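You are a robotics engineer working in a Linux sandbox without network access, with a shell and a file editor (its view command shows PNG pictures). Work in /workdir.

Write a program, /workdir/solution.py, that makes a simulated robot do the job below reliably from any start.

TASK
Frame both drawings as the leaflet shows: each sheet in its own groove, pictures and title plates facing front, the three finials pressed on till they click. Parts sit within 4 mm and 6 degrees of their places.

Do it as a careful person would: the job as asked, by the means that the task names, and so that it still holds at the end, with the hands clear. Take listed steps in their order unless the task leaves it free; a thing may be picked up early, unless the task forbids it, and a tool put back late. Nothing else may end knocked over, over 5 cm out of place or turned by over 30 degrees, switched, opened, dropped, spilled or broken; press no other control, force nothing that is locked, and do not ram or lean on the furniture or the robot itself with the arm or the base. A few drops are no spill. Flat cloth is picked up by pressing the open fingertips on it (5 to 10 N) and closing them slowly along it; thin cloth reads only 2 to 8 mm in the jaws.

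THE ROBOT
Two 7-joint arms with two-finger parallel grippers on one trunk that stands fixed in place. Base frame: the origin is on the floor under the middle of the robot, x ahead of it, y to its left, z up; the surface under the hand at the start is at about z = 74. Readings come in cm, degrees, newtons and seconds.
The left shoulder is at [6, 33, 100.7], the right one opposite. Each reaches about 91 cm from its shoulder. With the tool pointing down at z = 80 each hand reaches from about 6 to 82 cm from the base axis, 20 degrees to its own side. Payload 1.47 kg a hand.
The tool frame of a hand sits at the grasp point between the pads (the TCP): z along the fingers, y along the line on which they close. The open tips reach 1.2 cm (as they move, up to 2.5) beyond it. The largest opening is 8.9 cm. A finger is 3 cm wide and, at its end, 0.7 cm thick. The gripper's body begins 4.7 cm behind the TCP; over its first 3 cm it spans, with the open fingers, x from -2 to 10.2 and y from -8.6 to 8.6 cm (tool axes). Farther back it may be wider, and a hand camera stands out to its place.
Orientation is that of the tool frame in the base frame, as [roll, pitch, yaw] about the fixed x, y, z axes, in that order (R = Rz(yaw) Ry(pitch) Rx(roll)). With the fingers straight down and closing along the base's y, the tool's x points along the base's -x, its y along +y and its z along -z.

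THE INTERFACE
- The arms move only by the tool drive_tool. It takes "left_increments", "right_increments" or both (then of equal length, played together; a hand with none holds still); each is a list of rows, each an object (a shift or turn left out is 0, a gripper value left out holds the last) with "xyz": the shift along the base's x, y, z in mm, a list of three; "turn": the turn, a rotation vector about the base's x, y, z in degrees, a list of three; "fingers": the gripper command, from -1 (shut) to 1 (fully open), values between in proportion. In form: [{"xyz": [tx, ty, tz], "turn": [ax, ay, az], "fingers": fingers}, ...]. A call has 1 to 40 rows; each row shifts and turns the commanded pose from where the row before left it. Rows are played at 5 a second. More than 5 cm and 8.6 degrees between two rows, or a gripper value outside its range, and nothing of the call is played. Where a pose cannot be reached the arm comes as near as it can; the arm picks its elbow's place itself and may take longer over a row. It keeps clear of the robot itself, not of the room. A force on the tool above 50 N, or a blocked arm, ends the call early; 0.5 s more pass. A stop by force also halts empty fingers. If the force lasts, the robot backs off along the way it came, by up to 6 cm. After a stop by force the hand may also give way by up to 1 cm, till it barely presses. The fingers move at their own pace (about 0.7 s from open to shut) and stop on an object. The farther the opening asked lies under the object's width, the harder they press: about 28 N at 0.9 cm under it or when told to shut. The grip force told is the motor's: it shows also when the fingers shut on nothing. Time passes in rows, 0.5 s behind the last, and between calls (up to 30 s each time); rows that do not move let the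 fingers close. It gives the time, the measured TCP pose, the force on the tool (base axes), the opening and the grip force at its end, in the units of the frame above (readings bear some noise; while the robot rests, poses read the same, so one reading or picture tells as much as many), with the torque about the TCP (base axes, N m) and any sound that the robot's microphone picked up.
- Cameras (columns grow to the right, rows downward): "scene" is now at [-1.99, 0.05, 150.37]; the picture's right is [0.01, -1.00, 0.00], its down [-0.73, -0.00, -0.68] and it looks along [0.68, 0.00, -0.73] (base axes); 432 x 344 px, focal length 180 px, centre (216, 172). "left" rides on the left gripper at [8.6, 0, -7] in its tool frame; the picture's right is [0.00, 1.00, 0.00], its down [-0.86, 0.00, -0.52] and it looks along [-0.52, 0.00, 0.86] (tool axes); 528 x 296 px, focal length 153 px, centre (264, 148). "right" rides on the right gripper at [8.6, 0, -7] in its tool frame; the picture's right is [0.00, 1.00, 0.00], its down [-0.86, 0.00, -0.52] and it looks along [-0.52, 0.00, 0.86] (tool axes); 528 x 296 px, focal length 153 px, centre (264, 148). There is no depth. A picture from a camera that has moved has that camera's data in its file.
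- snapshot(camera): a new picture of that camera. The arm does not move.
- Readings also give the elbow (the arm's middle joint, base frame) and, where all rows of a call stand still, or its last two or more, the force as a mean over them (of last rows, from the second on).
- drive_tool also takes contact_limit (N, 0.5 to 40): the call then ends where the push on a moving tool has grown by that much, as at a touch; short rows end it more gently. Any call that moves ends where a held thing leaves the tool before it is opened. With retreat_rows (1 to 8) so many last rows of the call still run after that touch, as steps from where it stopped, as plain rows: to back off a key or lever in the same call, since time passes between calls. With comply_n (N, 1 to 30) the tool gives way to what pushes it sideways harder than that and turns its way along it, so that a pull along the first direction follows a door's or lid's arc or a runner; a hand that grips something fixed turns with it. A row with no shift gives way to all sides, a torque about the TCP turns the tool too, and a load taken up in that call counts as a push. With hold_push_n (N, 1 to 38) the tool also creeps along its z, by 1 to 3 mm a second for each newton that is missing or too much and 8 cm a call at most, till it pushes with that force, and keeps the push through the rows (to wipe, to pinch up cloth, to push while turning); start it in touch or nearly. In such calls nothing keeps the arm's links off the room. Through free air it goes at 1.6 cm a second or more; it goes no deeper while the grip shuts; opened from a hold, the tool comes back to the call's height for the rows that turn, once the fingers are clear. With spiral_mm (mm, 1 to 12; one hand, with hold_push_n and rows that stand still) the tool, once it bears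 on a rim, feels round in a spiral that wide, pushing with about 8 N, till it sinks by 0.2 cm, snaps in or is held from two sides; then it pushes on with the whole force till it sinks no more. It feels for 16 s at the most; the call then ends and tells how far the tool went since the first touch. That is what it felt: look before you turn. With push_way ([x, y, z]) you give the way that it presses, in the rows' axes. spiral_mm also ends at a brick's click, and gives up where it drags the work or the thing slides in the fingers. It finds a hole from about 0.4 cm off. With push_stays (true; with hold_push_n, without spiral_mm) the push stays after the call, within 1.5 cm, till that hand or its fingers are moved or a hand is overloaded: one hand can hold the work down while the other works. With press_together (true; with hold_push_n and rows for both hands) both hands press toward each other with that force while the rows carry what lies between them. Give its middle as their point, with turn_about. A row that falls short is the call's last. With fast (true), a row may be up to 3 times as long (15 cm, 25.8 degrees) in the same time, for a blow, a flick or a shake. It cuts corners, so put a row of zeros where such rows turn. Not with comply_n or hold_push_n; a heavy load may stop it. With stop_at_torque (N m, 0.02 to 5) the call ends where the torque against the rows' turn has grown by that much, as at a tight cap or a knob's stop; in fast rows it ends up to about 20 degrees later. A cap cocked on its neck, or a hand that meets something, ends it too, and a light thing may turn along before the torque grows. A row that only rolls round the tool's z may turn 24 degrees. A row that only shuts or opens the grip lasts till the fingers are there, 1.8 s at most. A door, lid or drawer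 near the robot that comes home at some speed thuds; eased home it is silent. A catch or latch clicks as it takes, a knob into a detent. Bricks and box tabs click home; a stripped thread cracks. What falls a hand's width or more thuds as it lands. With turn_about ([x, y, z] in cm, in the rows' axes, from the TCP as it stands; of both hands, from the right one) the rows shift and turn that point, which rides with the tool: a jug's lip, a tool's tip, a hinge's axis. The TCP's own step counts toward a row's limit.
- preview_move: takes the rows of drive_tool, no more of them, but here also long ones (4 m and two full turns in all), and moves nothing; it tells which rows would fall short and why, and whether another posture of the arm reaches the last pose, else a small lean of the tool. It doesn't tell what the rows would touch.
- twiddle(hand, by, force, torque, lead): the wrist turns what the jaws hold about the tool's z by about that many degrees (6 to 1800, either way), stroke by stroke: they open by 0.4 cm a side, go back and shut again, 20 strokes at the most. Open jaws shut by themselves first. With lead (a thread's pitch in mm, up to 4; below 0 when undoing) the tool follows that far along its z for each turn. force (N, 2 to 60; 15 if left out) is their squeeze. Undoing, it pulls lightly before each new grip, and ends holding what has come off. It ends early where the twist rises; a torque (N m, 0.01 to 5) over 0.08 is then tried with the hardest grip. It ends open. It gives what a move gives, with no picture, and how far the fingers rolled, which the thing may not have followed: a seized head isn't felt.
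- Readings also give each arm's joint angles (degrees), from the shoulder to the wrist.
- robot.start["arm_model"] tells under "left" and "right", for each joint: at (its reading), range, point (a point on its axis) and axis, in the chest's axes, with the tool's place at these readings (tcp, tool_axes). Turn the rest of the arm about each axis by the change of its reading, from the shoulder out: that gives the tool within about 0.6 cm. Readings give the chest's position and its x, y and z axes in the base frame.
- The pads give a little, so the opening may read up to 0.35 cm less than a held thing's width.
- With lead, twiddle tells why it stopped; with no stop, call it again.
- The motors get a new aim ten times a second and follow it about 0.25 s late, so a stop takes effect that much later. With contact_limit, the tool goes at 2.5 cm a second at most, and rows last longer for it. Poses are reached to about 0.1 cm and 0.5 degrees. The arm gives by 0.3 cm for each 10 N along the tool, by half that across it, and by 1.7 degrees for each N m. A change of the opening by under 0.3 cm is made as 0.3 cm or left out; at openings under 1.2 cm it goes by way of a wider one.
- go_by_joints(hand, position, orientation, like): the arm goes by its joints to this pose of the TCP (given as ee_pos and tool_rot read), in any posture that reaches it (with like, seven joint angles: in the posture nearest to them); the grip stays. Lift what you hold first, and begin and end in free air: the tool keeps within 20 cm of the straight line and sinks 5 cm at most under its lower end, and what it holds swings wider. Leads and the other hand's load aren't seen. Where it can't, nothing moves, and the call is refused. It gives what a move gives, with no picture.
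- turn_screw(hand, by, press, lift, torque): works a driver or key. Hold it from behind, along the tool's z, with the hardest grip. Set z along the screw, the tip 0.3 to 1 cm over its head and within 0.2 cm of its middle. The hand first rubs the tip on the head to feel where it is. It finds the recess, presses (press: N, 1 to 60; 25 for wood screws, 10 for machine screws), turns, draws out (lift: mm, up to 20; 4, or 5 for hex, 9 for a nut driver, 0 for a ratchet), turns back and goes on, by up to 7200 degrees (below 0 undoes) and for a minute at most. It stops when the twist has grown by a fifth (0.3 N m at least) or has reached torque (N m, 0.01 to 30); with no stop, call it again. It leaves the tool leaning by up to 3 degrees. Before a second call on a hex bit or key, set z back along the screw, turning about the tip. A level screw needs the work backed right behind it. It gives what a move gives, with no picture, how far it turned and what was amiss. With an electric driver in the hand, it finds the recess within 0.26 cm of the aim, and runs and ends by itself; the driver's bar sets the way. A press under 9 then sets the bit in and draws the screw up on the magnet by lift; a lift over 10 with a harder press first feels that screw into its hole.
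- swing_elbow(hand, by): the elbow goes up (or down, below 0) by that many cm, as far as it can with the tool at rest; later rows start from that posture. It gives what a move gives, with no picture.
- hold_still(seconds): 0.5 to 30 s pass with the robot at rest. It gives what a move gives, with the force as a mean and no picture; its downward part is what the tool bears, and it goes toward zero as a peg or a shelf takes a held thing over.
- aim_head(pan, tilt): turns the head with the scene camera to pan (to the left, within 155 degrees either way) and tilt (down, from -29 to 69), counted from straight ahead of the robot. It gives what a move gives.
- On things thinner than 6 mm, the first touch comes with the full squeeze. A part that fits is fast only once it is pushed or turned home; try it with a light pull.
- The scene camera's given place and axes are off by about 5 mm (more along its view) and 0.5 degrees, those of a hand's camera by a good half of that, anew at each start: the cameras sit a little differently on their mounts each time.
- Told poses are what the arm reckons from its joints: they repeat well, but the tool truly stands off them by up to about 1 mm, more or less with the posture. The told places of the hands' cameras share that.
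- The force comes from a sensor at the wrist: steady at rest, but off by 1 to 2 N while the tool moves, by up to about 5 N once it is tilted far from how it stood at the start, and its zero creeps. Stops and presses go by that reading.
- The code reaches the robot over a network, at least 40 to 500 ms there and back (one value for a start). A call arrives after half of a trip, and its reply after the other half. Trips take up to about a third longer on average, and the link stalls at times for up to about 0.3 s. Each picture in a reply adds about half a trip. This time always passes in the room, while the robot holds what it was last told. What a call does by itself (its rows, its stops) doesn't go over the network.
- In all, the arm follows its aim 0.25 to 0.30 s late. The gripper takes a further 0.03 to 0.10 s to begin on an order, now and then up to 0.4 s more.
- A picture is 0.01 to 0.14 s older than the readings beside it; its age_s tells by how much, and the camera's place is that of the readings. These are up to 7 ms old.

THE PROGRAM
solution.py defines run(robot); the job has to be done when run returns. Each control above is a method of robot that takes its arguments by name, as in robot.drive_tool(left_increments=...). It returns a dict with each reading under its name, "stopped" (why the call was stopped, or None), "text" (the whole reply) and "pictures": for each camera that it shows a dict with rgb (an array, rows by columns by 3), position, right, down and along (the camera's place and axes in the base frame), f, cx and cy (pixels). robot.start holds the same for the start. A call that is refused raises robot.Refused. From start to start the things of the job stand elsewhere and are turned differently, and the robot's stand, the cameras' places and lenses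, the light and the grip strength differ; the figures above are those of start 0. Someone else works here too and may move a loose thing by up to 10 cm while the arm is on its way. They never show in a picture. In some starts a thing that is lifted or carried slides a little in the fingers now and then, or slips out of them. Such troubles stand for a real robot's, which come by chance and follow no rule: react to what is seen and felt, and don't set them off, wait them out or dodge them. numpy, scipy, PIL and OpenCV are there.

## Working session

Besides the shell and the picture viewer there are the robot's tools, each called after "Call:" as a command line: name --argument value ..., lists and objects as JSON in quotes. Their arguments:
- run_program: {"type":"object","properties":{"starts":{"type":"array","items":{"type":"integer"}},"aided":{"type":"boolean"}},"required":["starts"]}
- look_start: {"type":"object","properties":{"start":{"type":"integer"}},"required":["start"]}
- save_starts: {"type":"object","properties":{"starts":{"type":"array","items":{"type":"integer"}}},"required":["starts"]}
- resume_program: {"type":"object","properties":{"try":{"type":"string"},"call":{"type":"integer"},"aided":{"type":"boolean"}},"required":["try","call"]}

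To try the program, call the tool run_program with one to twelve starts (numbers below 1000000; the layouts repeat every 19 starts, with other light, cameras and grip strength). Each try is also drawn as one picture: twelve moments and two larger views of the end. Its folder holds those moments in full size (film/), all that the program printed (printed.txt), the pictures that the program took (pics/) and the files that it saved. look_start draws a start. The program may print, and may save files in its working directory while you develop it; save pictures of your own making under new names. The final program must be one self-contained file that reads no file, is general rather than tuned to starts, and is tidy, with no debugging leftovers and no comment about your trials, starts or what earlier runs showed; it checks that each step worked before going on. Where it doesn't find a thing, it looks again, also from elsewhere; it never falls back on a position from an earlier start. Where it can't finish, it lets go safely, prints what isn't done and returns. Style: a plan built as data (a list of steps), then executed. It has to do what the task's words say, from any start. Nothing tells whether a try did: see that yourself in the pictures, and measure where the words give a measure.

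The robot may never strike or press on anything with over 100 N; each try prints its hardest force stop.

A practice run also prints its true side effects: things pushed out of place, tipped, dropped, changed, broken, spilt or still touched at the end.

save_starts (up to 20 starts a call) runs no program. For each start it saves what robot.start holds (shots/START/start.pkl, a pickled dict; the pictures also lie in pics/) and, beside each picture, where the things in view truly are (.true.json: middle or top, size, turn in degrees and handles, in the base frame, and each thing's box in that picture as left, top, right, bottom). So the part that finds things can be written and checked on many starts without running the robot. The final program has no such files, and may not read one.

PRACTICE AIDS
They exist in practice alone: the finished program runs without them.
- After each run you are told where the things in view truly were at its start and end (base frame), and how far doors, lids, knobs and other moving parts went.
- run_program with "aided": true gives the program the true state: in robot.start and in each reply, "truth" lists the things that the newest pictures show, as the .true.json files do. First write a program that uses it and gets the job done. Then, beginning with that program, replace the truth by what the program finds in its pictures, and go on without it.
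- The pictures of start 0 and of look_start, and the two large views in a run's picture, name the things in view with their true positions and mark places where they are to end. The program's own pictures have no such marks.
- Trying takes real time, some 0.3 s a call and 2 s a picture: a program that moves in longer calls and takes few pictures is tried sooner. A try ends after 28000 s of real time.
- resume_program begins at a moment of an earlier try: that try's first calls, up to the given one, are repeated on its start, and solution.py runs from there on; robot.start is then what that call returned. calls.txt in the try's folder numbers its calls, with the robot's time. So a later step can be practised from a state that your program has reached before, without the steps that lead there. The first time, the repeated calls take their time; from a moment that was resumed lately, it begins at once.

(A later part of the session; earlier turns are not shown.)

```bash
cd /workdir && cat src/d_sight.py src/e_hunt.py
```

```text
# ---------------------------------------------------------------------------- fitting edges to pictures

Probes = namedtuple("Probes", "points pixels normals lengths peaks weights")
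Fit = namedtuple("Fit", "pose length support share matches")

# For each material: its ranges of warmth and of greenness, and how much its lightness counts as greenness.
COLOURS = {"walnut": ((0.15, 1.0), (-0.4, -0.025), 0.06), "board": ((0.45, 0.8), (-0.12, -0.025), 0.06),
           "beech": ((0.15, 1.0), (-0.2, 0.3), 0.0), "gold": ((0.45, 2.5), (0.1, 0.7), 0.0),
           "green": ((-0.4, 0.31), (0.065, 0.4), -0.025), "cream": ((0.08, 0.34), (0.0, 0.06), 0.0),
           "blue": ((-0.2, 0.2), (-0.03, 0.035), 0.0), "silver": ((-0.15, 0.3), (-0.03, 0.045), 0.0),
           "glass": ((-0.15, 0.0), (0.012, 0.06), 0.0), "cloth": ((-3.0, -0.35), (-0.5, 0.5), 0.0)}


class Camera:
    """What has been learnt of a camera: how it truly sits on its mount, and its colour cast."""

    def __init__(self, name):
        self.name, self.offset, self.white = name, np.eye(4), None


class View:
    """One picture, with the robot's own parts as they stood in it."""

    def __init__(self, camera, picture, screens):
        self.camera, self.screens = camera, screens
        self.rgb = picture["rgb"].astype(np.float32)
        axes = np.column_stack([picture[key] for key in ("right", "down", "along")])
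        self.told = pose(picture["position"], Rotation.from_matrix(axes).as_matrix())
        self.focal, self.centre = picture["f"], np.array([picture["cx"], picture["cy"]])
        self.size = np.array(self.rgb.shape[1::-1])

    @property
    def pose(self):
        return self.told @ self.camera.offset

    def project(self, points, at=None):
        """Pixels and depths of points in the base frame."""
        local = apply(inverse(self.pose if at is None else at), points)
        depth = np.maximum(local[..., 2], 0.5)
        return self.centre + self.focal * local[..., :2] / depth[..., None], local[..., 2]

    def shows(self, pixels, depth, margin=2):
        return (depth > 1.0) & ((pixels > margin) & (pixels < self.size - margin)).all(axis=-1)

    def sample(self, image, pixels):
        where = (pixels - 0.5).astype(np.float32).reshape(len(pixels), -1, 2)
        values = cv2.remap(image, where, None, cv2.INTER_CUBIC, borderMode=cv2.BORDER_REPLICATE)
        return values.reshape(pixels.shape[:-1] + image.shape[2:])

    def hidden(self, points, things):
        """Which points are screened by the robot or by these placed shapes."""
        return screened(self.pose[:3, 3], points, list(things) + self.screens)

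    def table(self):
        """The colours that it shows at points spread over the table."""
        points = corners(np.arange(26, 80, 2), np.arange(-44, 45, 2), [TABLE])
        pixels, depth = self.project(points)
        pixels = pixels[self.shows(pixels, depth) & ~self.hidden(points, [])]
        return 1 + (self.sample(self.rgb, pixels).clip(0) if len(pixels) > 10 else self.rgb.reshape(-1, 3))

    def balance(self):
        """Learns the camera's colour cast from the grey of the table."""
        self.camera.white = np.median(self.table / self.table.mean(axis=1, keepdims=True), axis=0)

    def tints(self):
        """For each pixel its lightness, warmth (red against blue) and greenness, as logarithms against the table."""
        smooth = cv2.GaussianBlur(self.rgb, (0, 0), 0.6) / self.camera.white
        red, green, blue = cv2.split(np.log(smooth + 8).astype(np.float32))
        grey = np.log(np.percentile(self.table.mean(axis=1), 65) + 8)
        return (red + green + blue) / 3 - grey, red - blue, green - (red + blue) / 2

    def likeness(self, colour):
        """For each pixel, from 0 to 1, how well it has the colour."""
        lightness, warmth, greenness = self.tints
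        *ranges, shading = COLOURS[colour]
        result = 1.0
        for tint, (low, high), soft in zip((warmth, greenness + shading * lightness), ranges, (0.06, 0.015)):
            result = result * np.clip(np.minimum(tint - low, high - tint) / soft + 0.5, 0, 1)
        return result

    def cover(self, things, colours=None, rim=1):
        """A mask of the pixels that the solids of these colours take up, with a rim around them."""
        mask = np.zeros(self.rgb.shape[:2], np.uint8)
        for shape, at in things:
            for colour, solid in zip(shape.colours, shape.solids):
                pixels, depth = self.project(apply(at, solid.corners))
                if (colours is None or colour in colours) and depth.max() > 1 and depth.min() > -3:
                    cv2.fillConvexPoly(mask, cv2.convexHull((pixels - 0.5).round().astype(np.int32)), 1)
        return cv2.dilate(mask, np.ones((2 * rim + 1, 2 * rim + 1))) > 0

    def slope(self, points, normals, about, at=None):
        """Pixels by which edge points move along their normals for each cm and degree of a twist of frame `about`."""
        at = self.pose if at is None else at
        local = apply(inverse(at), points)
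        tilt = -(normals * local[:, :2]).sum(axis=1) / local[:, 2]
        way = (np.column_stack([normals, tilt]) * self.focal / local[:, 2:]) @ at[:3, :3].T
        return np.hstack([way @ about[:3, :3], np.radians(np.cross(points - about[:3, 3], way)) @ about[:3, :3]])

    def probe(self, things, others, reach):
        """Cuts the visible edges of placed shapes into short pieces and finds the colour steps across each."""
        edges = np.vstack([np.concatenate([apply(at, shape.edges[:, :2]), shape.edges[:, 2:] @ at[:3, :3].T], axis=1)
                           for shape, at in things])
        facing = np.einsum("nkj,nj->nk", edges[:, 2:], self.pose[:3, 3] - edges[:, 0]) > 0
        bend = (edges[:, 2] * edges[:, 3]).sum(axis=1)
        rounded = (bend > 0.6) & (bend < 0.99995)
        ends = edges[np.where(rounded, facing.sum(axis=1) == 1, facing.any(axis=1)), :2]
        pixels, depth = self.project(ends)
        spans = np.minimum(np.linalg.norm(pixels[:, 1] - pixels[:, 0], axis=1), 400)
        counts = np.where((depth.max(axis=1) > 1) & (spans > 0.5), np.ceil(spans / 7), 0).astype(int)
        edge = np.repeat(np.arange(len(ends)), counts)
        piece = np.arange(len(edge)) - np.repeat(np.cumsum(counts) - counts, counts)
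        shares = (piece[:, None] + np.linspace(0.1, 0.9, 5)) / counts[edge, None]
        points = ends[edge, :1] + shares[..., None] * (ends[edge, 1:] - ends[edge, :1])
        pixels, depth = self.project(points)
        keep = self.shows(pixels, depth).all(axis=1)
        keep[keep] = ~self.hidden(points[keep, ::2].reshape(-1, 3), things + others).reshape(-1, 3).any(axis=1)
        if not keep.any():
            return None
        points, pixels = points[keep, 2], pixels[keep]
        along = pixels[:, -1] - pixels[:, 0]
        lengths = np.linalg.norm(along, axis=1) + 1e-6
        normals = along[:, ::-1] * (-1, 1) / lengths[:, None]
        offsets = np.arange(-reach - 1.5, reach + 1.6, 0.5)
        profile = self.sample(self.rgb, pixels[:, None] + offsets[:, None, None] * normals[:, None, None]).mean(axis=2)
        step = np.linalg.norm(profile[:, 2:] - profile[:, :-2], axis=2)
        before, here, after = step[:, :-2], step[:, 1:-1], step[:, 2:]
        strength = np.where((here > before) & (here >= after), here, 0)
        places = offsets[2:-2] + 0.25 * (after - before) / np.maximum(2 * here - before - after, 1e-3)
        best = np.argsort(-strength, axis=1)[:, :4]
        strength = np.take_along_axis(strength, best, axis=1)
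        weights = strength ** 2 / (strength ** 2 + 6.0 ** 2) * np.sqrt(strength / (strength[:, :1] + 1e-6))
        return Probes(points, pixels[:, 2], normals, np.minimum(lengths / 5.6, 1.5),
                      np.take_along_axis(places, best, axis=1), weights)


def agreement(offsets, peaks, weights, blur):
    """How well each probe, moved by its offset, meets each of its colour steps."""
    return weights * np.exp(-0.5 * ((offsets[..., None] - peaks) / blur) ** 2)


def settle(slope, peaks, weights, lengths, start, prior, blurs):
    """Moves the unknowns (in units of their spread) till the probes lie on the steps nearest to them."""
    x, rows = start, np.arange(len(peaks))
    for blur in blurs:
        met = agreement(slope @ x, peaks, weights, blur)
        nearest = met.argmax(axis=1)
        weight = lengths * met[rows, nearest] / max(blur, 0.7) ** 2
        x = np.linalg.solve((slope.T * weight) @ slope + np.eye(len(x)), slope.T @ (weight * peaks[rows, nearest]) - prior)
    return x


def fit_edges(pieces, start, spread, views, others, about=None, focus=np.inf):
    """The pose near `start` at which the edges of the pieces (shapes placed in its frame) match the views.

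    `spread` holds the likely error along and about each axis of the frame `about`; edges count
    less where they are farther from it than `focus`.
    """
    about = start if about is None else about
    spread, total, random = np.array(spread, float), np.zeros(6), np.random.default_rng(0)
    extent = max(np.linalg.norm(apply(start @ at, shape.middle) - about[:3, 3]) + shape.radius for shape, at in pieces)
    doubt = spread[:3].max() + np.radians(spread[3:].max()) * extent / 2
    for stage in range(3):
        at = about @ twist(total * spread) @ inverse(about) @ start
        things = [Placed(shape, at @ local) for shape, local in pieces]
        found = []
        for view in views:
            scale = view.focal / max(np.linalg.norm(view.pose[:3, 3] - about[:3, 3]), 8.0)
            probes = view.probe(things, others, np.clip(2.5 * doubt * scale, 3, 24) if stage == 0 else 3)
            if probes is not None:
                nearness = 1 / (1 + (np.linalg.norm(probes.points - about[:3, 3], axis=1) / focus) ** 4)
                found.append((view, probes._replace(lengths=probes.lengths * nearness)))
        if not found:
            return Fit(start, 0.0, 0.0, 0.0, [])
        slope = np.vstack([view.slope(p.points, p.normals, about) for view, p in found]) * spread
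        peaks, weights, lengths = (np.concatenate([getattr(p, key) for _, p in found]) for key in ("peaks", "weights", "lengths"))
        starts = [np.zeros(6)]
        if stage == 0:
            tries = random.normal(size=(1500, 6))
            blur = np.clip(0.4 * np.median(np.linalg.norm(slope, axis=1)), 0.8, 3.0)
            scores = agreement(tries @ slope.T, peaks, weights, blur).max(axis=2) @ lengths
            starts += list(tries[np.argsort(-scores)[:12]])
        blurs = (blur, blur, 0.7 * blur + 0.2, 1.0, 0.8, 0.8) if stage == 0 else (1.0, 0.8, 0.6, 0.6)
        ends = [settle(slope, peaks, weights, lengths, x, total, blurs) for x in starts]
        step = max(ends, key=lambda x: agreement(slope @ x, peaks, weights, 0.7).max(axis=1) @ lengths - 0.3 * x @ x)
        total = total + step
    matches, support = [], 0.0
    for view, p in found:
        met = agreement(view.slope(p.points, p.normals, about) * spread @ step, p.peaks, p.weights, 0.7)
        offsets = p.peaks[np.arange(len(met)), met.argmax(axis=1)]
        weight = met.max(axis=1) * p.lengths
        matches.append((view, apply(inverse(at), p.points), p.pixels + offsets[:, None] * p.normals, p.normals, weight))
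        support += weight.sum()
    return Fit(about @ twist(total * spread) @ inverse(about) @ start, lengths.sum(), support, support / lengths.sum(), matches)


MOUNT_DOUBT = np.array([0.3, 0.3, 0.4, 0.35, 0.35, 0.35])
ARM_DOUBT = np.array([0.05, 0.05, 0.05, 0.08, 0.08, 0.08])
ON_TABLE = np.array([1.0, 1.0, 0.02, 0.02, 0.02, 2.0])


def calibrate(camera, sightings):
    """Finds how a camera sits on its mount, and returns the corrected poses of the things that it saw.

    A sighting is a thing's pose, the spread of that pose and its matches in some views.
    """
    views = list({id(match[0]): match[0] for _, _, matches in sightings for match in matches}.values())
    spreads = np.array([MOUNT_DOUBT] + [ARM_DOUBT] * len(views) + [spread for _, spread, _ in sightings])
    x = np.zeros_like(spreads)
    for blur in (6.0, 2.0, 1.0, 0.6, 0.5, 0.5):
        changes = [twist(six) for six in x * spreads]
        system, pull = np.eye(x.size), -x.ravel()
        for thing, (at, _, matches) in enumerate(sightings, 1 + len(views)):
            at = at @ changes[thing]
            for view, local, pixels, normals, weight in matches:
                shot = 1 + views.index(view)
                eye = view.told @ changes[0] @ changes[shot]
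                points = apply(at, local)
                miss = ((pixels - view.project(points, eye)[0]) * normals).sum(axis=1)
                slope = np.zeros((len(points),) + x.shape)
                slope[:, 0] = slope[:, shot] = -view.slope(points, normals, eye, eye)
                slope[:, thing] = view.slope(points, normals, at, eye)
                slope = (slope * spreads).reshape(len(points), -1)
                weighted = slope.T * (weight / (1 + (miss / blur) ** 2) / 0.6 ** 2)
                system += weighted @ slope
                pull += weighted @ miss
        x += np.linalg.solve(system, pull).reshape(x.shape)
    camera.offset = twist(x[0] * spreads[0])
    return [at @ twist(six) for (at, _, _), six in zip(sightings, (x * spreads)[1 + len(views):])]


# ---------------------------------------------------------------------------- searching by colour

KINDRED = {"walnut": ("walnut", "board"), "board": ("walnut", "board"), "cream": ("cream", "beech")}


class Evidence:
    """What some views say for (up to 1) and against (down to -1) a thing of one colour being at a point."""

    def __init__(self, views, colour, others):
        self.views, self.maps = views, []
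        for view in views:
            like = view.likeness(colour)
            screened = view.cover([thing for thing in others if thing.shape.colours[0] not in ("beech", "glass")])
            verdict = np.where(screened, like, 2 * like - 1)
            verdict[view.cover(others, KINDRED.get(colour, (colour,))) | view.cover(view.screens)] = 0
            self.maps.append(verdict.astype(np.float32))

    def at(self, points):
        total, count = np.zeros(points.shape[:-1]), 0.3
        for view, verdict in zip(self.views, self.maps):
            pixels, depth = view.project(points)
            columns, rows = np.moveaxis(np.clip(pixels, 0, view.size - 1).astype(int), -1, 0)
            said = np.where(view.shows(pixels, depth, 0), verdict[rows, columns], 0)
            total, count = total + said, count + np.abs(said)
        return total / np.maximum(count, 0.6 * min(len(self.views), 4))

    def of(self, shape, poses):
        """The mean verdict on a shape at each of many poses."""
        return self.at(np.einsum("nij,pj->npi", poses[:, :3, :3], shape.filling) + poses[:, None, :3, 3]).mean(axis=1)

    def overlap(self, thing):
        """From 0 to 1, how well a placed shape's outline and the patch of its colour around it agree."""
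        hits, faults = 0.0, 0.1
        for view, verdict in zip(self.views, self.maps):
            scale = view.focal / max(view.project(apply(thing.pose, thing.shape.middle))[1], 5.0)
            inner, edge, near = (view.cover([thing], thing.shape.colours[:1], rim) for rim in (0, 1, 2 + int(1.2 * scale)))
            hits += verdict[inner].clip(0).sum() / scale ** 2
            faults += (verdict[near & ~edge].clip(0).sum() - verdict[inner].clip(None, 0).sum()) / scale ** 2
        return hits / (hits + faults)

    def improve(self, shape, start, spread):
        """A pose near `start` with a better verdict; `spread` is along and about the base's axes."""
        random, best = np.random.default_rng(0), start
        for scale in (1.0, 0.8, 0.6, 0.4, 0.3):
            steps = random.normal(size=(80, 6)) * spread * scale
            steps[0] = 0
            about = pose(apply(best, shape.middle))
            tries = np.array([about @ twist(step) @ inverse(about) @ best for step in steps])
            best = about @ twist(steps[np.argsort(-self.of(shape, tries))[:6]].mean(axis=0)) @ inverse(about) @ best
        return best

    def sweep(self, shape, rests, spots, count, yaws=range(0, 360, 12)):
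        """The best few poses of a shape that rests in one of these ways on one of these spots."""
        poses = []
        for rest in rests:
            lowest = apply(rest, shape.corners - shape.middle)[:, 2].min()
            middles = spots - lowest * Z
            verdicts = self.at(middles[:, None] + shape.radius / 6 * np.vstack([np.eye(3)[:2], -np.eye(3)[:2]])).mean(axis=1)
            middles = middles[np.argsort(-verdicts + 1e-3 * np.random.default_rng(0).random(len(spots)))[:600]]
            for yaw in yaws:
                some = np.repeat([spin(Z, yaw) @ rest @ pose(-shape.middle)], len(middles), axis=0)
                some[:, :3, 3] += middles
                poses.append(some)
        poses = np.concatenate(poses)
        poses = poses[np.argsort(-self.of(shape, poses))[:3000]]
        found = []
        while len(poses) and len(found) < count:
            found.append(poses[0])
            far = np.linalg.norm(poses[:, :3, 3] - poses[0, :3, 3], axis=1) > shape.radius / 2
            poses = poses[far | (np.einsum("nij,ij->n", poses[:, :3, :3], poses[0, :3, :3]) < 2.4)]
        return found
```

```bash
cd /workdir && cat src/f_parts.py src/g_shop.py src/h_motion.py
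```

```text
# ---------------------------------------------------------------------------- the parts of the frame

Hold = namedtuple("Hold", "tool width opening cost")

# alike: turns of the shape that change nothing
# rests: the ways in which it can stand or lie; stops: the ways in which it may be put down to be taken anew
# mouth: its height over its seat as it first enters; inside: the height under which it is safely in
# play: how far it may be off in x and y as it enters; wobble: how far it may lean in its rack
Kind = namedtuple("Kind", "name shape alike rests stops holds mouth inside play wobble", defaults=[0.4])


def holds(points, closings, angles, bites):
    """All ways to take a shape, as tool poses in its frame, each with what speaks against it.

    A point is (place, cost), a closing (axis, width, opening, cost) and a bite (how far the tips
    go past the point, how far the point lies off the middle of the pads, cost).
    """
    result = []
    for (point, a), (axis, width, opening, b), angle, (past, off, c), side in itertools.product(
            points, closings, angles, bites, (1, -1)):
        way = apply(spin(axis, angle), -Z)
        tool = frame(point, way, np.cross(side * axis, way)) @ shift(-off, 0, past - tip_reach(width))
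        result.append(Hold(tool, width, opening, a + b + c))
    return sorted(result, key=lambda hold: hold.cost)


def both_ways(*values):
    return sorted({sign * value for value in values for sign in (1, -1)})


def all_round(*rests):
    return [spin(Z, yaw) @ rest for rest in rests for yaw in range(0, 360, 45)]


HALF_TURN = spin(Z, 180)
CORNER_BITES = [(0.75, off, 4) for off in both_ways(0.75)] + [(0.55, off, 7) for off in both_ways(0.95)]
POST_HOLDS = holds([(z * Z, cost) for z, cost in ((11.2, 0), (9.5, 4), (6.8, 8), (4.0, 12), (1.5, 16), (0.6, 20))],
                   [(Y, 3.0, 5.2, 0), (X, 2.2, 4.4, 6), (Y, 3.0, 3.9, 8), (X, 2.2, 3.1, 14)],
                   both_ways(0, 30, 45, 60, 90, 120), [(2.0, 0, 0), (0.8, 0, 3)] + CORNER_BITES)
POST_RESTS = [SAME, spin(X, 90), spin(Y, 90)]
SHEET_HOLDS = holds([(12.0 * Z, 0)], [(Y, SHEET_THICKNESS, 2.2, 0)], both_ways(0, 15), [(1.5, 0, 0)])
PLATE_HOLDS = holds([(0.9 * Z, 0)], [(X, 5.6, 7.0, 0), (X, 5.6, 6.4, 8)], both_ways(0, 16, 22, 30, 40),
                    [(past, off, cost) for past, cost in ((0.55, 0), (0.4, 3)) for off in both_ways(0, 0.5)])
FINIAL_HOLDS = holds([(2.14 * Z, 0)], [(Y, 1.9, 3.7, 0), (Y, 1.9, 2.8, 8)], both_ways(0, 30, 45, 60, 90),
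                     [(1.7, 0, 0), (0.7, 0, 3)] + CORNER_BITES)
RAIL_HOLDS = holds([((x, 0, 0.6), abs(x) * 3) for x in both_ways(0, 4)], [(Y, 3.2, 5.2, 0), (Y, 3.2, 4.2, 8)],
                   both_ways(0, 20), [(1.15, 0, 0), (0.35, 0, 12)])


def post_kind(name, alike):
    return Kind(name, POST, alike, POST_RESTS, all_round(spin(Y, 90), spin(Y, -90), spin(X, 90)), POST_HOLDS, 1.5, 0.95, (0.15, 0.15))


def sheet_kind(name, shape, alike):
    return Kind(name, shape, alike, [spin(X, 90)], [], SHEET_HOLDS, POST_HEIGHT, 9.0, (0.2, 0.14))


def plate_kind(colour):
    return Kind("plate", title_plate(colour), [SAME], [spin(X, 90)], [], PLATE_HOLDS, 1.0, 0.65, (0.13, 0.11), 3.0)


END_POST, MIDDLE_POST = post_kind("end post", [SAME]), post_kind("middle post", [SAME, HALF_TURN])
BACKING, PANE = sheet_kind("backing", sheet("board"), [SAME]), sheet_kind("pane", sheet("glass"), [SAME])
POT, LEAF = sheet_kind("drawing", sheet("cream"), [SAME]), sheet_kind("drawing", sheet("blue"), [SAME])
MOUNT = sheet_kind("mount", window_mount(), [SAME])
TOP_RAIL = Kind("rail", RAIL, [SAME, HALF_TURN], [SAME, spin(X, 90)], all_round(SAME)[:4], RAIL_HOLDS,
                PIN_HEIGHT, 1.3, (0.12, 0.12))
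KNOB = Kind("finial", FINIAL, [spin(Z, a) for a in range(0, 360, 15)], [SAME, spin(Y, 85)],
            [SAME] + all_round(spin(Y, 85)), FINIAL_HOLDS, PIN_HEIGHT - RAIL_THICKNESS, 0.55, (0.12, 0.12))
SIGNS = {"left": 1, "right": -1}


class Part(Body):
    """A part with its home in the rack of one side and its seat on the plinth."""

    def __init__(self, name, kind, side, home, seat):
        super().__init__(name, kind.shape)
        self.kind, self.side, self.home, self.seat = kind, side, home, seat
        self.last_seen, self.gripped, self.doubt, self.carry = None, None, None, None
        self.shunned, self.folds = [], np.empty((0, 3))

    @property
    def held(self):
        return isinstance(self.carrier, Hand)

    def lose(self):
        self.last_seen, self.place, self.carrier = self.pose, None, None


def parts():
    """The kit, by name. In the racks all parts face the robot; the plinth's -x end is its left end."""
    kit = []

    def add(name, kind, side, home, seat, turn=0):
        home = shift(home[0], SIGNS[side] * home[1], home[2]) @ spin(Z, turn - 90)
        kit.append(Part(name, kind, side, home, pose(seat) @ spin(Z, turn)))

    top = POST_HEIGHT + RAIL_THICKNESS
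    for side, sign in SIGNS.items():
        add(f"{side} post", END_POST, side, (2, -4, 0), (-sign * POST_PITCH, POST_LINE, 0), 90 - 90 * sign)
        add(f"{side} finial", KNOB, side, (-5, -4, 0), (-sign * POST_PITCH, POST_LINE, top))
        add(f"{side} title plate", plate_kind("gold" if sign > 0 else "silver"), side, (-10.5, -4, 0.2),
            (-sign * POST_PITCH / 2, PLATE_LINE, 0))
        for groove, kind in enumerate((BACKING, POT if sign > 0 else LEAF, MOUNT, PANE)):
            add(f"{side} {kind.name}", kind, side, (SHEET_SLOTS[kind.name], 6, -1.4),
                (-sign * POST_PITCH / 2, POST_LINE + (1.5 - groove) * GROOVE_PITCH, 0))
    add("middle post", MIDDLE_POST, "left", (2, -9.8, 0), (0, POST_LINE, 0))
    add("middle finial", KNOB, "left", (-5, -9.8, 0), (0, POST_LINE, top))
    kit.append(Part("top rail", TOP_RAIL, "right", shift(0, 9.9, 0.8), shift(0, POST_LINE, POST_HEIGHT)))
    return {part.name: part for part in kit}


# ---------------------------------------------------------------------------- the workplace

RACK_TOP, PLINTH_TOP = TABLE + 1.8, TABLE + 2.4
TABLE_FRONT, TABLE_BACK, TABLE_SIDE = 23.0, 85.0, 64.0
FURNITURE = [Placed(Shape(("table", box(200, 200, -10, 0))), shift(TABLE_FRONT + 100, 0, TABLE)),
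             Placed(Shape(("leaflet", box(20, 200, 0, 34))), shift(TABLE_BACK + 10, 0, TABLE))]


class Shop:
    """The robot and all that is known of the things around it."""

    def __init__(self, robot):
        self.link = Link(robot)
        self.hands = {side: Hand(self.link, side) for side in SIGNS}
        self.cameras = {name: Camera(name) for name in ("scene", *SIGNS)}
        self.plinth = Body("plinth", PLINTH)
        self.racks = {side: Body(f"{side} rack", rack(sign)) for side, sign in SIGNS.items()}
        self.parts = parts()

    @property
    def stands(self):
        return [*self.racks.values(), self.plinth]

    def things(self, *but):
        return [body.placed for body in (*self.stands, *self.parts.values()) if body.known and body not in but]

    def carried_by(self, body):
        return [part for part in self.parts.values() if part.carrier is body]

    def other_hand(self, hand):
        return next(other for other in self.hands.values() if other is not hand)

    def obstacles(self, hand, *but):
        """What a hand has to keep clear of. The other hand is parked while it moves."""
        other = self.other_hand(hand)
        return Obstacles(self.things(*but) + FURNITURE + [Placed(gripper(FULL_OPENING), other.park)] + limbs(other.chain, other.rest))

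    def hands_for(self, place):
        """Both hands, the one on the side of the place first."""
        middle = np.mean([body.pose[1, 3] for body in self.racks.values() if body.known] or 0)
        return sorted(self.hands.values(), key=lambda hand: hand.sign * (middle - place[1]))

    def look(self, name):
        picture = self.link.robot.snapshot(camera=name)["pictures"][name]
        screens = [Placed(gripper(round(hand.opening, 1)), hand.pose) for hand in self.hands.values()]
        screens += [arm for hand in self.hands.values() if hand.side != name for arm in limbs(hand.chain, hand.joints)]
        view = View(self.cameras[name], picture, screens)
        if view.camera.white is None:
            view.balance()
        return view

    def ground(self, spots):
        """The spots, each at the height of the table or of the rack or plinth that stands there."""
        spots = np.array(spots, float)
        spots[:, 2] = TABLE
        for body in self.stands:
            if body.known:
                spots[body.shape.distance(apply(inverse(body.pose), spots + Z)) < 0, 2] = body.pose[2, 3]
        return spots

    def spots(self, pitch, about=None, within=None):
        """A grid over the table, or over the part of it near a place."""
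        spots = corners(np.arange(TABLE_FRONT, TABLE_BACK, pitch), np.arange(-TABLE_SIDE, TABLE_SIDE, pitch), [TABLE])
        if about is not None:
            spots = spots[np.linalg.norm(spots[:, :2] - about[:2], axis=1) < within]
        return self.ground(spots)


# ---------------------------------------------------------------------------- getting about

CEILING, ROOM, SLIDE = 116.0, 1.8, 2.4
HAND_CAMERA = pose((8.6, 0, -7)) @ spin(Y, -31) @ spin(Z, 90)


def crossings(start, goal):
    """Lists of poses that lead to the goal: turning the short way, and with a whole turn more either way."""
    yield [goal]
    for whole in sorted((-360, 360), key=lambda turn: turn * between(start, goal)[1][2]):
        shares = np.linspace(0, 1, 7)[1:]
        yield [pose(at[:3, 3], (spin(Z, whole * share) @ at)[:3, :3]) for share in shares for at in [blend(start, goal, share)]]


def routes(shop, hand, goal, opening):
    """Paths that rise, cross clear of everything and come down to the goal, each with the joints at its end."""
    load = shop.carried_by(hand)
    obstacles = shop.obstacles(hand, *load)
    fingers = gripper(round(max(opening, hand.opening), 1))

    def clear(tool):
        return obstacles.gap(fingers, tool) > ROOM and all(
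            obstacles.gap(part.shape, moved(tool @ part.place, -sag * Z)) > 0.5 * ROOM for part in load for sag in (0, SLIDE))

    start, reach = hand.aim, hand.chain.within_reach
    for leap, which in itertools.product((40, 90), range(3)):
        for height in np.arange(min(start[2, 3], goal[2, 3]), CEILING, 2.0):
            top, end = (at_height(at, max(at[2, 3], height)) for at in (start, goal))
            across = [reach(at) for at in [top] + stations(top, *list(crossings(top, end))[which])]
            if all(map(clear, across[::-1])):
                path = [reach(at) for at in stations(start, top)] + across[1:]
                path += [reach(at) for at in stations(end, goal)[:-1]] + [goal]
                joints = hand.chain.follow(path, hand.joints, leap)
                if joints is not None:
                    yield path, joints
                    break


def best_route(shop, hand, goal, opening=None, onward=()):
    """The first route that ends in a posture from which the way leads on through other poses, or None."""
    for path, joints in routes(shop, hand, goal, opening or 0.0):
        if hand.chain.follow(map(hand.chain.within_reach, stations(goal, *onward)), joints) is not None:
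            return path
    return None


def travel(shop, hand, goal, opening=None, onward=()):
    """Goes to a pose in free air, by way of the park where the arm's posture does not lead there."""
    park(shop, shop.other_hand(hand))
    path = best_route(shop, hand, goal, opening, onward)
    if path is None:
        park(shop, hand)
        path = best_route(shop, hand, goal, opening, onward) or best_route(shop, hand, goal, opening)
    if path is None:
        raise Trouble(f"the {hand.side} hand finds no way to {np.round(goal[:3, 3])}")
    if hand.move(*path, opening=opening, rest=1):
        raise Trouble(f"the {hand.side} hand was stopped on its way")
    way, turn = apart(hand.pose, goal)
    if way > 0.6 or turn > 2.5:
        hand.aim = hand.pose
        raise Trouble(f"the {hand.side} hand fell short of {np.round(goal[:3, 3])}")


def above(shop, hand, tool, opening):
    """The lowest pose over a tool pose at which the gripper has room all round."""
    obstacles = shop.obstacles(hand, *shop.carried_by(hand))
    rise = next((z for z in np.arange(3.0, 20.0) if obstacles.gap(gripper(opening), moved(tool, z * Z)) > ROOM + 0.2), 20.0)
    return hand.chain.within_reach(moved(tool, rise * Z))


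def park(shop, hand):
    """Takes a hand out of the way and sets its posture right again."""
    if apart(hand.aim, hand.park)[0] > 1:
        top = at_height(hand.aim, hand.park[2, 3])
        plain = [*map(hand.chain.within_reach, stations(hand.aim, top)), pose(hand.park[:3, 3], top[:3, :3])]
        if hand.move(*(best_route(shop, hand, hand.park) or plain)) or hand.pose[2, 3] < hand.park[2, 3] - 5:
            raise Trouble(f"the {hand.side} hand does not get out of the way")
    if np.abs(hand.joints - hand.rest).max() > 20 or apart(hand.pose, hand.aim)[0] > 1:
        hand.swing_home()


def postures(hand, tool, obstacles):
    """The joint angles in which an arm comes to a pose from its park, turning one way round or the other."""
    for way in itertools.islice(crossings(hand.park, moved(tool, 10 * Z)), 2):
        path = [*map(hand.chain.within_reach, stations(hand.park, *way, pace=12, sweep=24)), tool]
        joints = hand.chain.follow(path, hand.rest, leap=70)
        if joints is not None and (lean(tool) < 25 or min(obstacles.gap(*arm) for arm in limbs(hand.chain, joints)[1:]) > 0):
            yield joints


def discomfort(hand, tool, obstacles):
    """What speaks against the posture that a pose needs; None where the arm does not get there."""
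    efforts = []
    for joints in postures(hand, tool, obstacles):
        efforts.append(strain(joints))
        if abs(joints[6]) < 150:
            break
    return min(efforts, default=None)


def viewpoint(shop, hand, body, used, distance):
    """A tool pose from which the hand's camera sees a body well, and otherwise than from the used ones."""
    obstacles, others = shop.obstacles(hand), shop.things(body)
    points, choices = apply(body.pose, body.shape.filling), []
    for side, tilt, farther in itertools.product(range(0, 360, 30), (25, 0, -15), (0, 4, 9, 15)):
        tool = pointing_down((0, 0, 0), side, tilt)
        eye = tool @ HAND_CAMERA
        tool = moved(tool, body.middle - eye[:3, 3] - (distance + farther) * eye[:3, 2])
        if obstacles.gap(gripper(FULL_OPENING), tool) > ROOM + 0.2:
            eye = tool @ HAND_CAMERA
            again = max([eye[:3, 2] @ (at @ HAND_CAMERA)[:3, 2] for at in used], default=0.0)
            cost = 40 * screened(eye[:3, 3], points, others).mean() + 0.8 * farther + 50 * max(again - 0.6, 0)
            choices.append((cost + 0.02 * apart(hand.aim, tool)[1], tool))
    best = (np.inf, None)
    for cost, tool in sorted(choices, key=lambda choice: choice[0]):
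        if cost > best[0]:
            break
        effort = discomfort(hand, tool, obstacles)
        if effort is not None and cost + effort < best[0]:
            best = (cost + effort, tool)
    return best[1]


Grasp = namedtuple("Grasp", "cost tool floor")
Carry = namedtuple("Carry", "cost hand hold take leave stop", defaults=[None])
RISES = (0.0, 1.5, 3.0, 5.0, 8.0, 12.0)
MOST_LEAN = 62


class Stance:
    """A part at one pose, and how well a hand can hold it there. It may be let go `slack` above that pose."""

    def __init__(self, shop, hand, part, at, slack=0.0):
        self.hand, self.part, self.at, self.grasps = hand, part, at, {}
        self.obstacles, self.itself = shop.obstacles(hand, part), Obstacles([Placed(part.shape, at)])
        self.floors = np.linspace(0, slack, 12 if slack else 1)

    def tools(self, hold):
        return [tool for turn in self.part.kind.alike for tool in [self.at @ turn @ hold.tool] if lean(tool) < MOST_LEAN]

    def gap(self, hold, tool):
        return min(self.obstacles.gap(gripper(opening), tool) for opening in (hold.opening, hold.width))

    def objections(self, hold, tool):
        """The cost of leaning, of turning the hand, of a grip that has failed and of cloth between the fingers."""
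        failed = sum(hand is self.hand and np.dot(apart(tool, bad), (1, 0.1)) < 1.2 for hand, bad in self.part.shunned)
        pinched = np.abs(apply(inverse(tool), self.part.folds) - 0.7 * Z) < (1.7, hold.opening / 2 + 0.4, 2.1)
        return 0.25 * lean(tool) + 0.03 * apart(tool, self.hand.aim)[1] + 15 * failed + 8 * np.sqrt(pinched.all(axis=1).sum())

    def grasp(self, hold):
        """The best turn of a hold, with its cost and how near to its pose the tool can come."""
        if id(hold) in self.grasps:
            return self.grasps[id(hold)]
        best = Grasp(np.inf, None, None)
        for cost, tool in sorted(((self.objections(hold, tool), tool) for tool in self.tools(hold)), key=lambda pair: pair[0]):
            if cost > best.cost or min(self.itself.gap(gripper(hold.opening), moved(tool, z * Z)) for z in RISES) < 0.05:
                continue
            floor = next((z for z in self.floors if self.gap(hold, moved(tool, z * Z)) > 0.12), None)
            if floor is None:
                continue
            gap = min(self.gap(hold, moved(tool, (floor + z) * Z)) for z in RISES[1:])
            effort = discomfort(self.hand, moved(tool, floor * Z), self.obstacles) if gap > 0.12 else None
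            if effort is not None:
                best = min(best, Grasp(cost + effort + 20 * max(0.6 - gap, 0), tool, floor), key=lambda grasp: grasp.cost)
        return self.grasps.setdefault(id(hold), best)


def plan_carry(start, target, limit=np.inf):
    """The best way, cheaper than the limit, to carry a part from one stance to another; or None."""
    best = None
    for hold in start.part.kind.holds:
        if hold.cost >= limit:
            break
        if target.tools(hold) and hold.cost + start.grasp(hold).cost < limit:
            cost = hold.cost + start.grasp(hold).cost + target.grasp(hold).cost
            if cost < limit:
                best, limit = Carry(cost, start.hand, hold, start.grasp(hold).tool, target.grasp(hold).tool), cost
    return best
```

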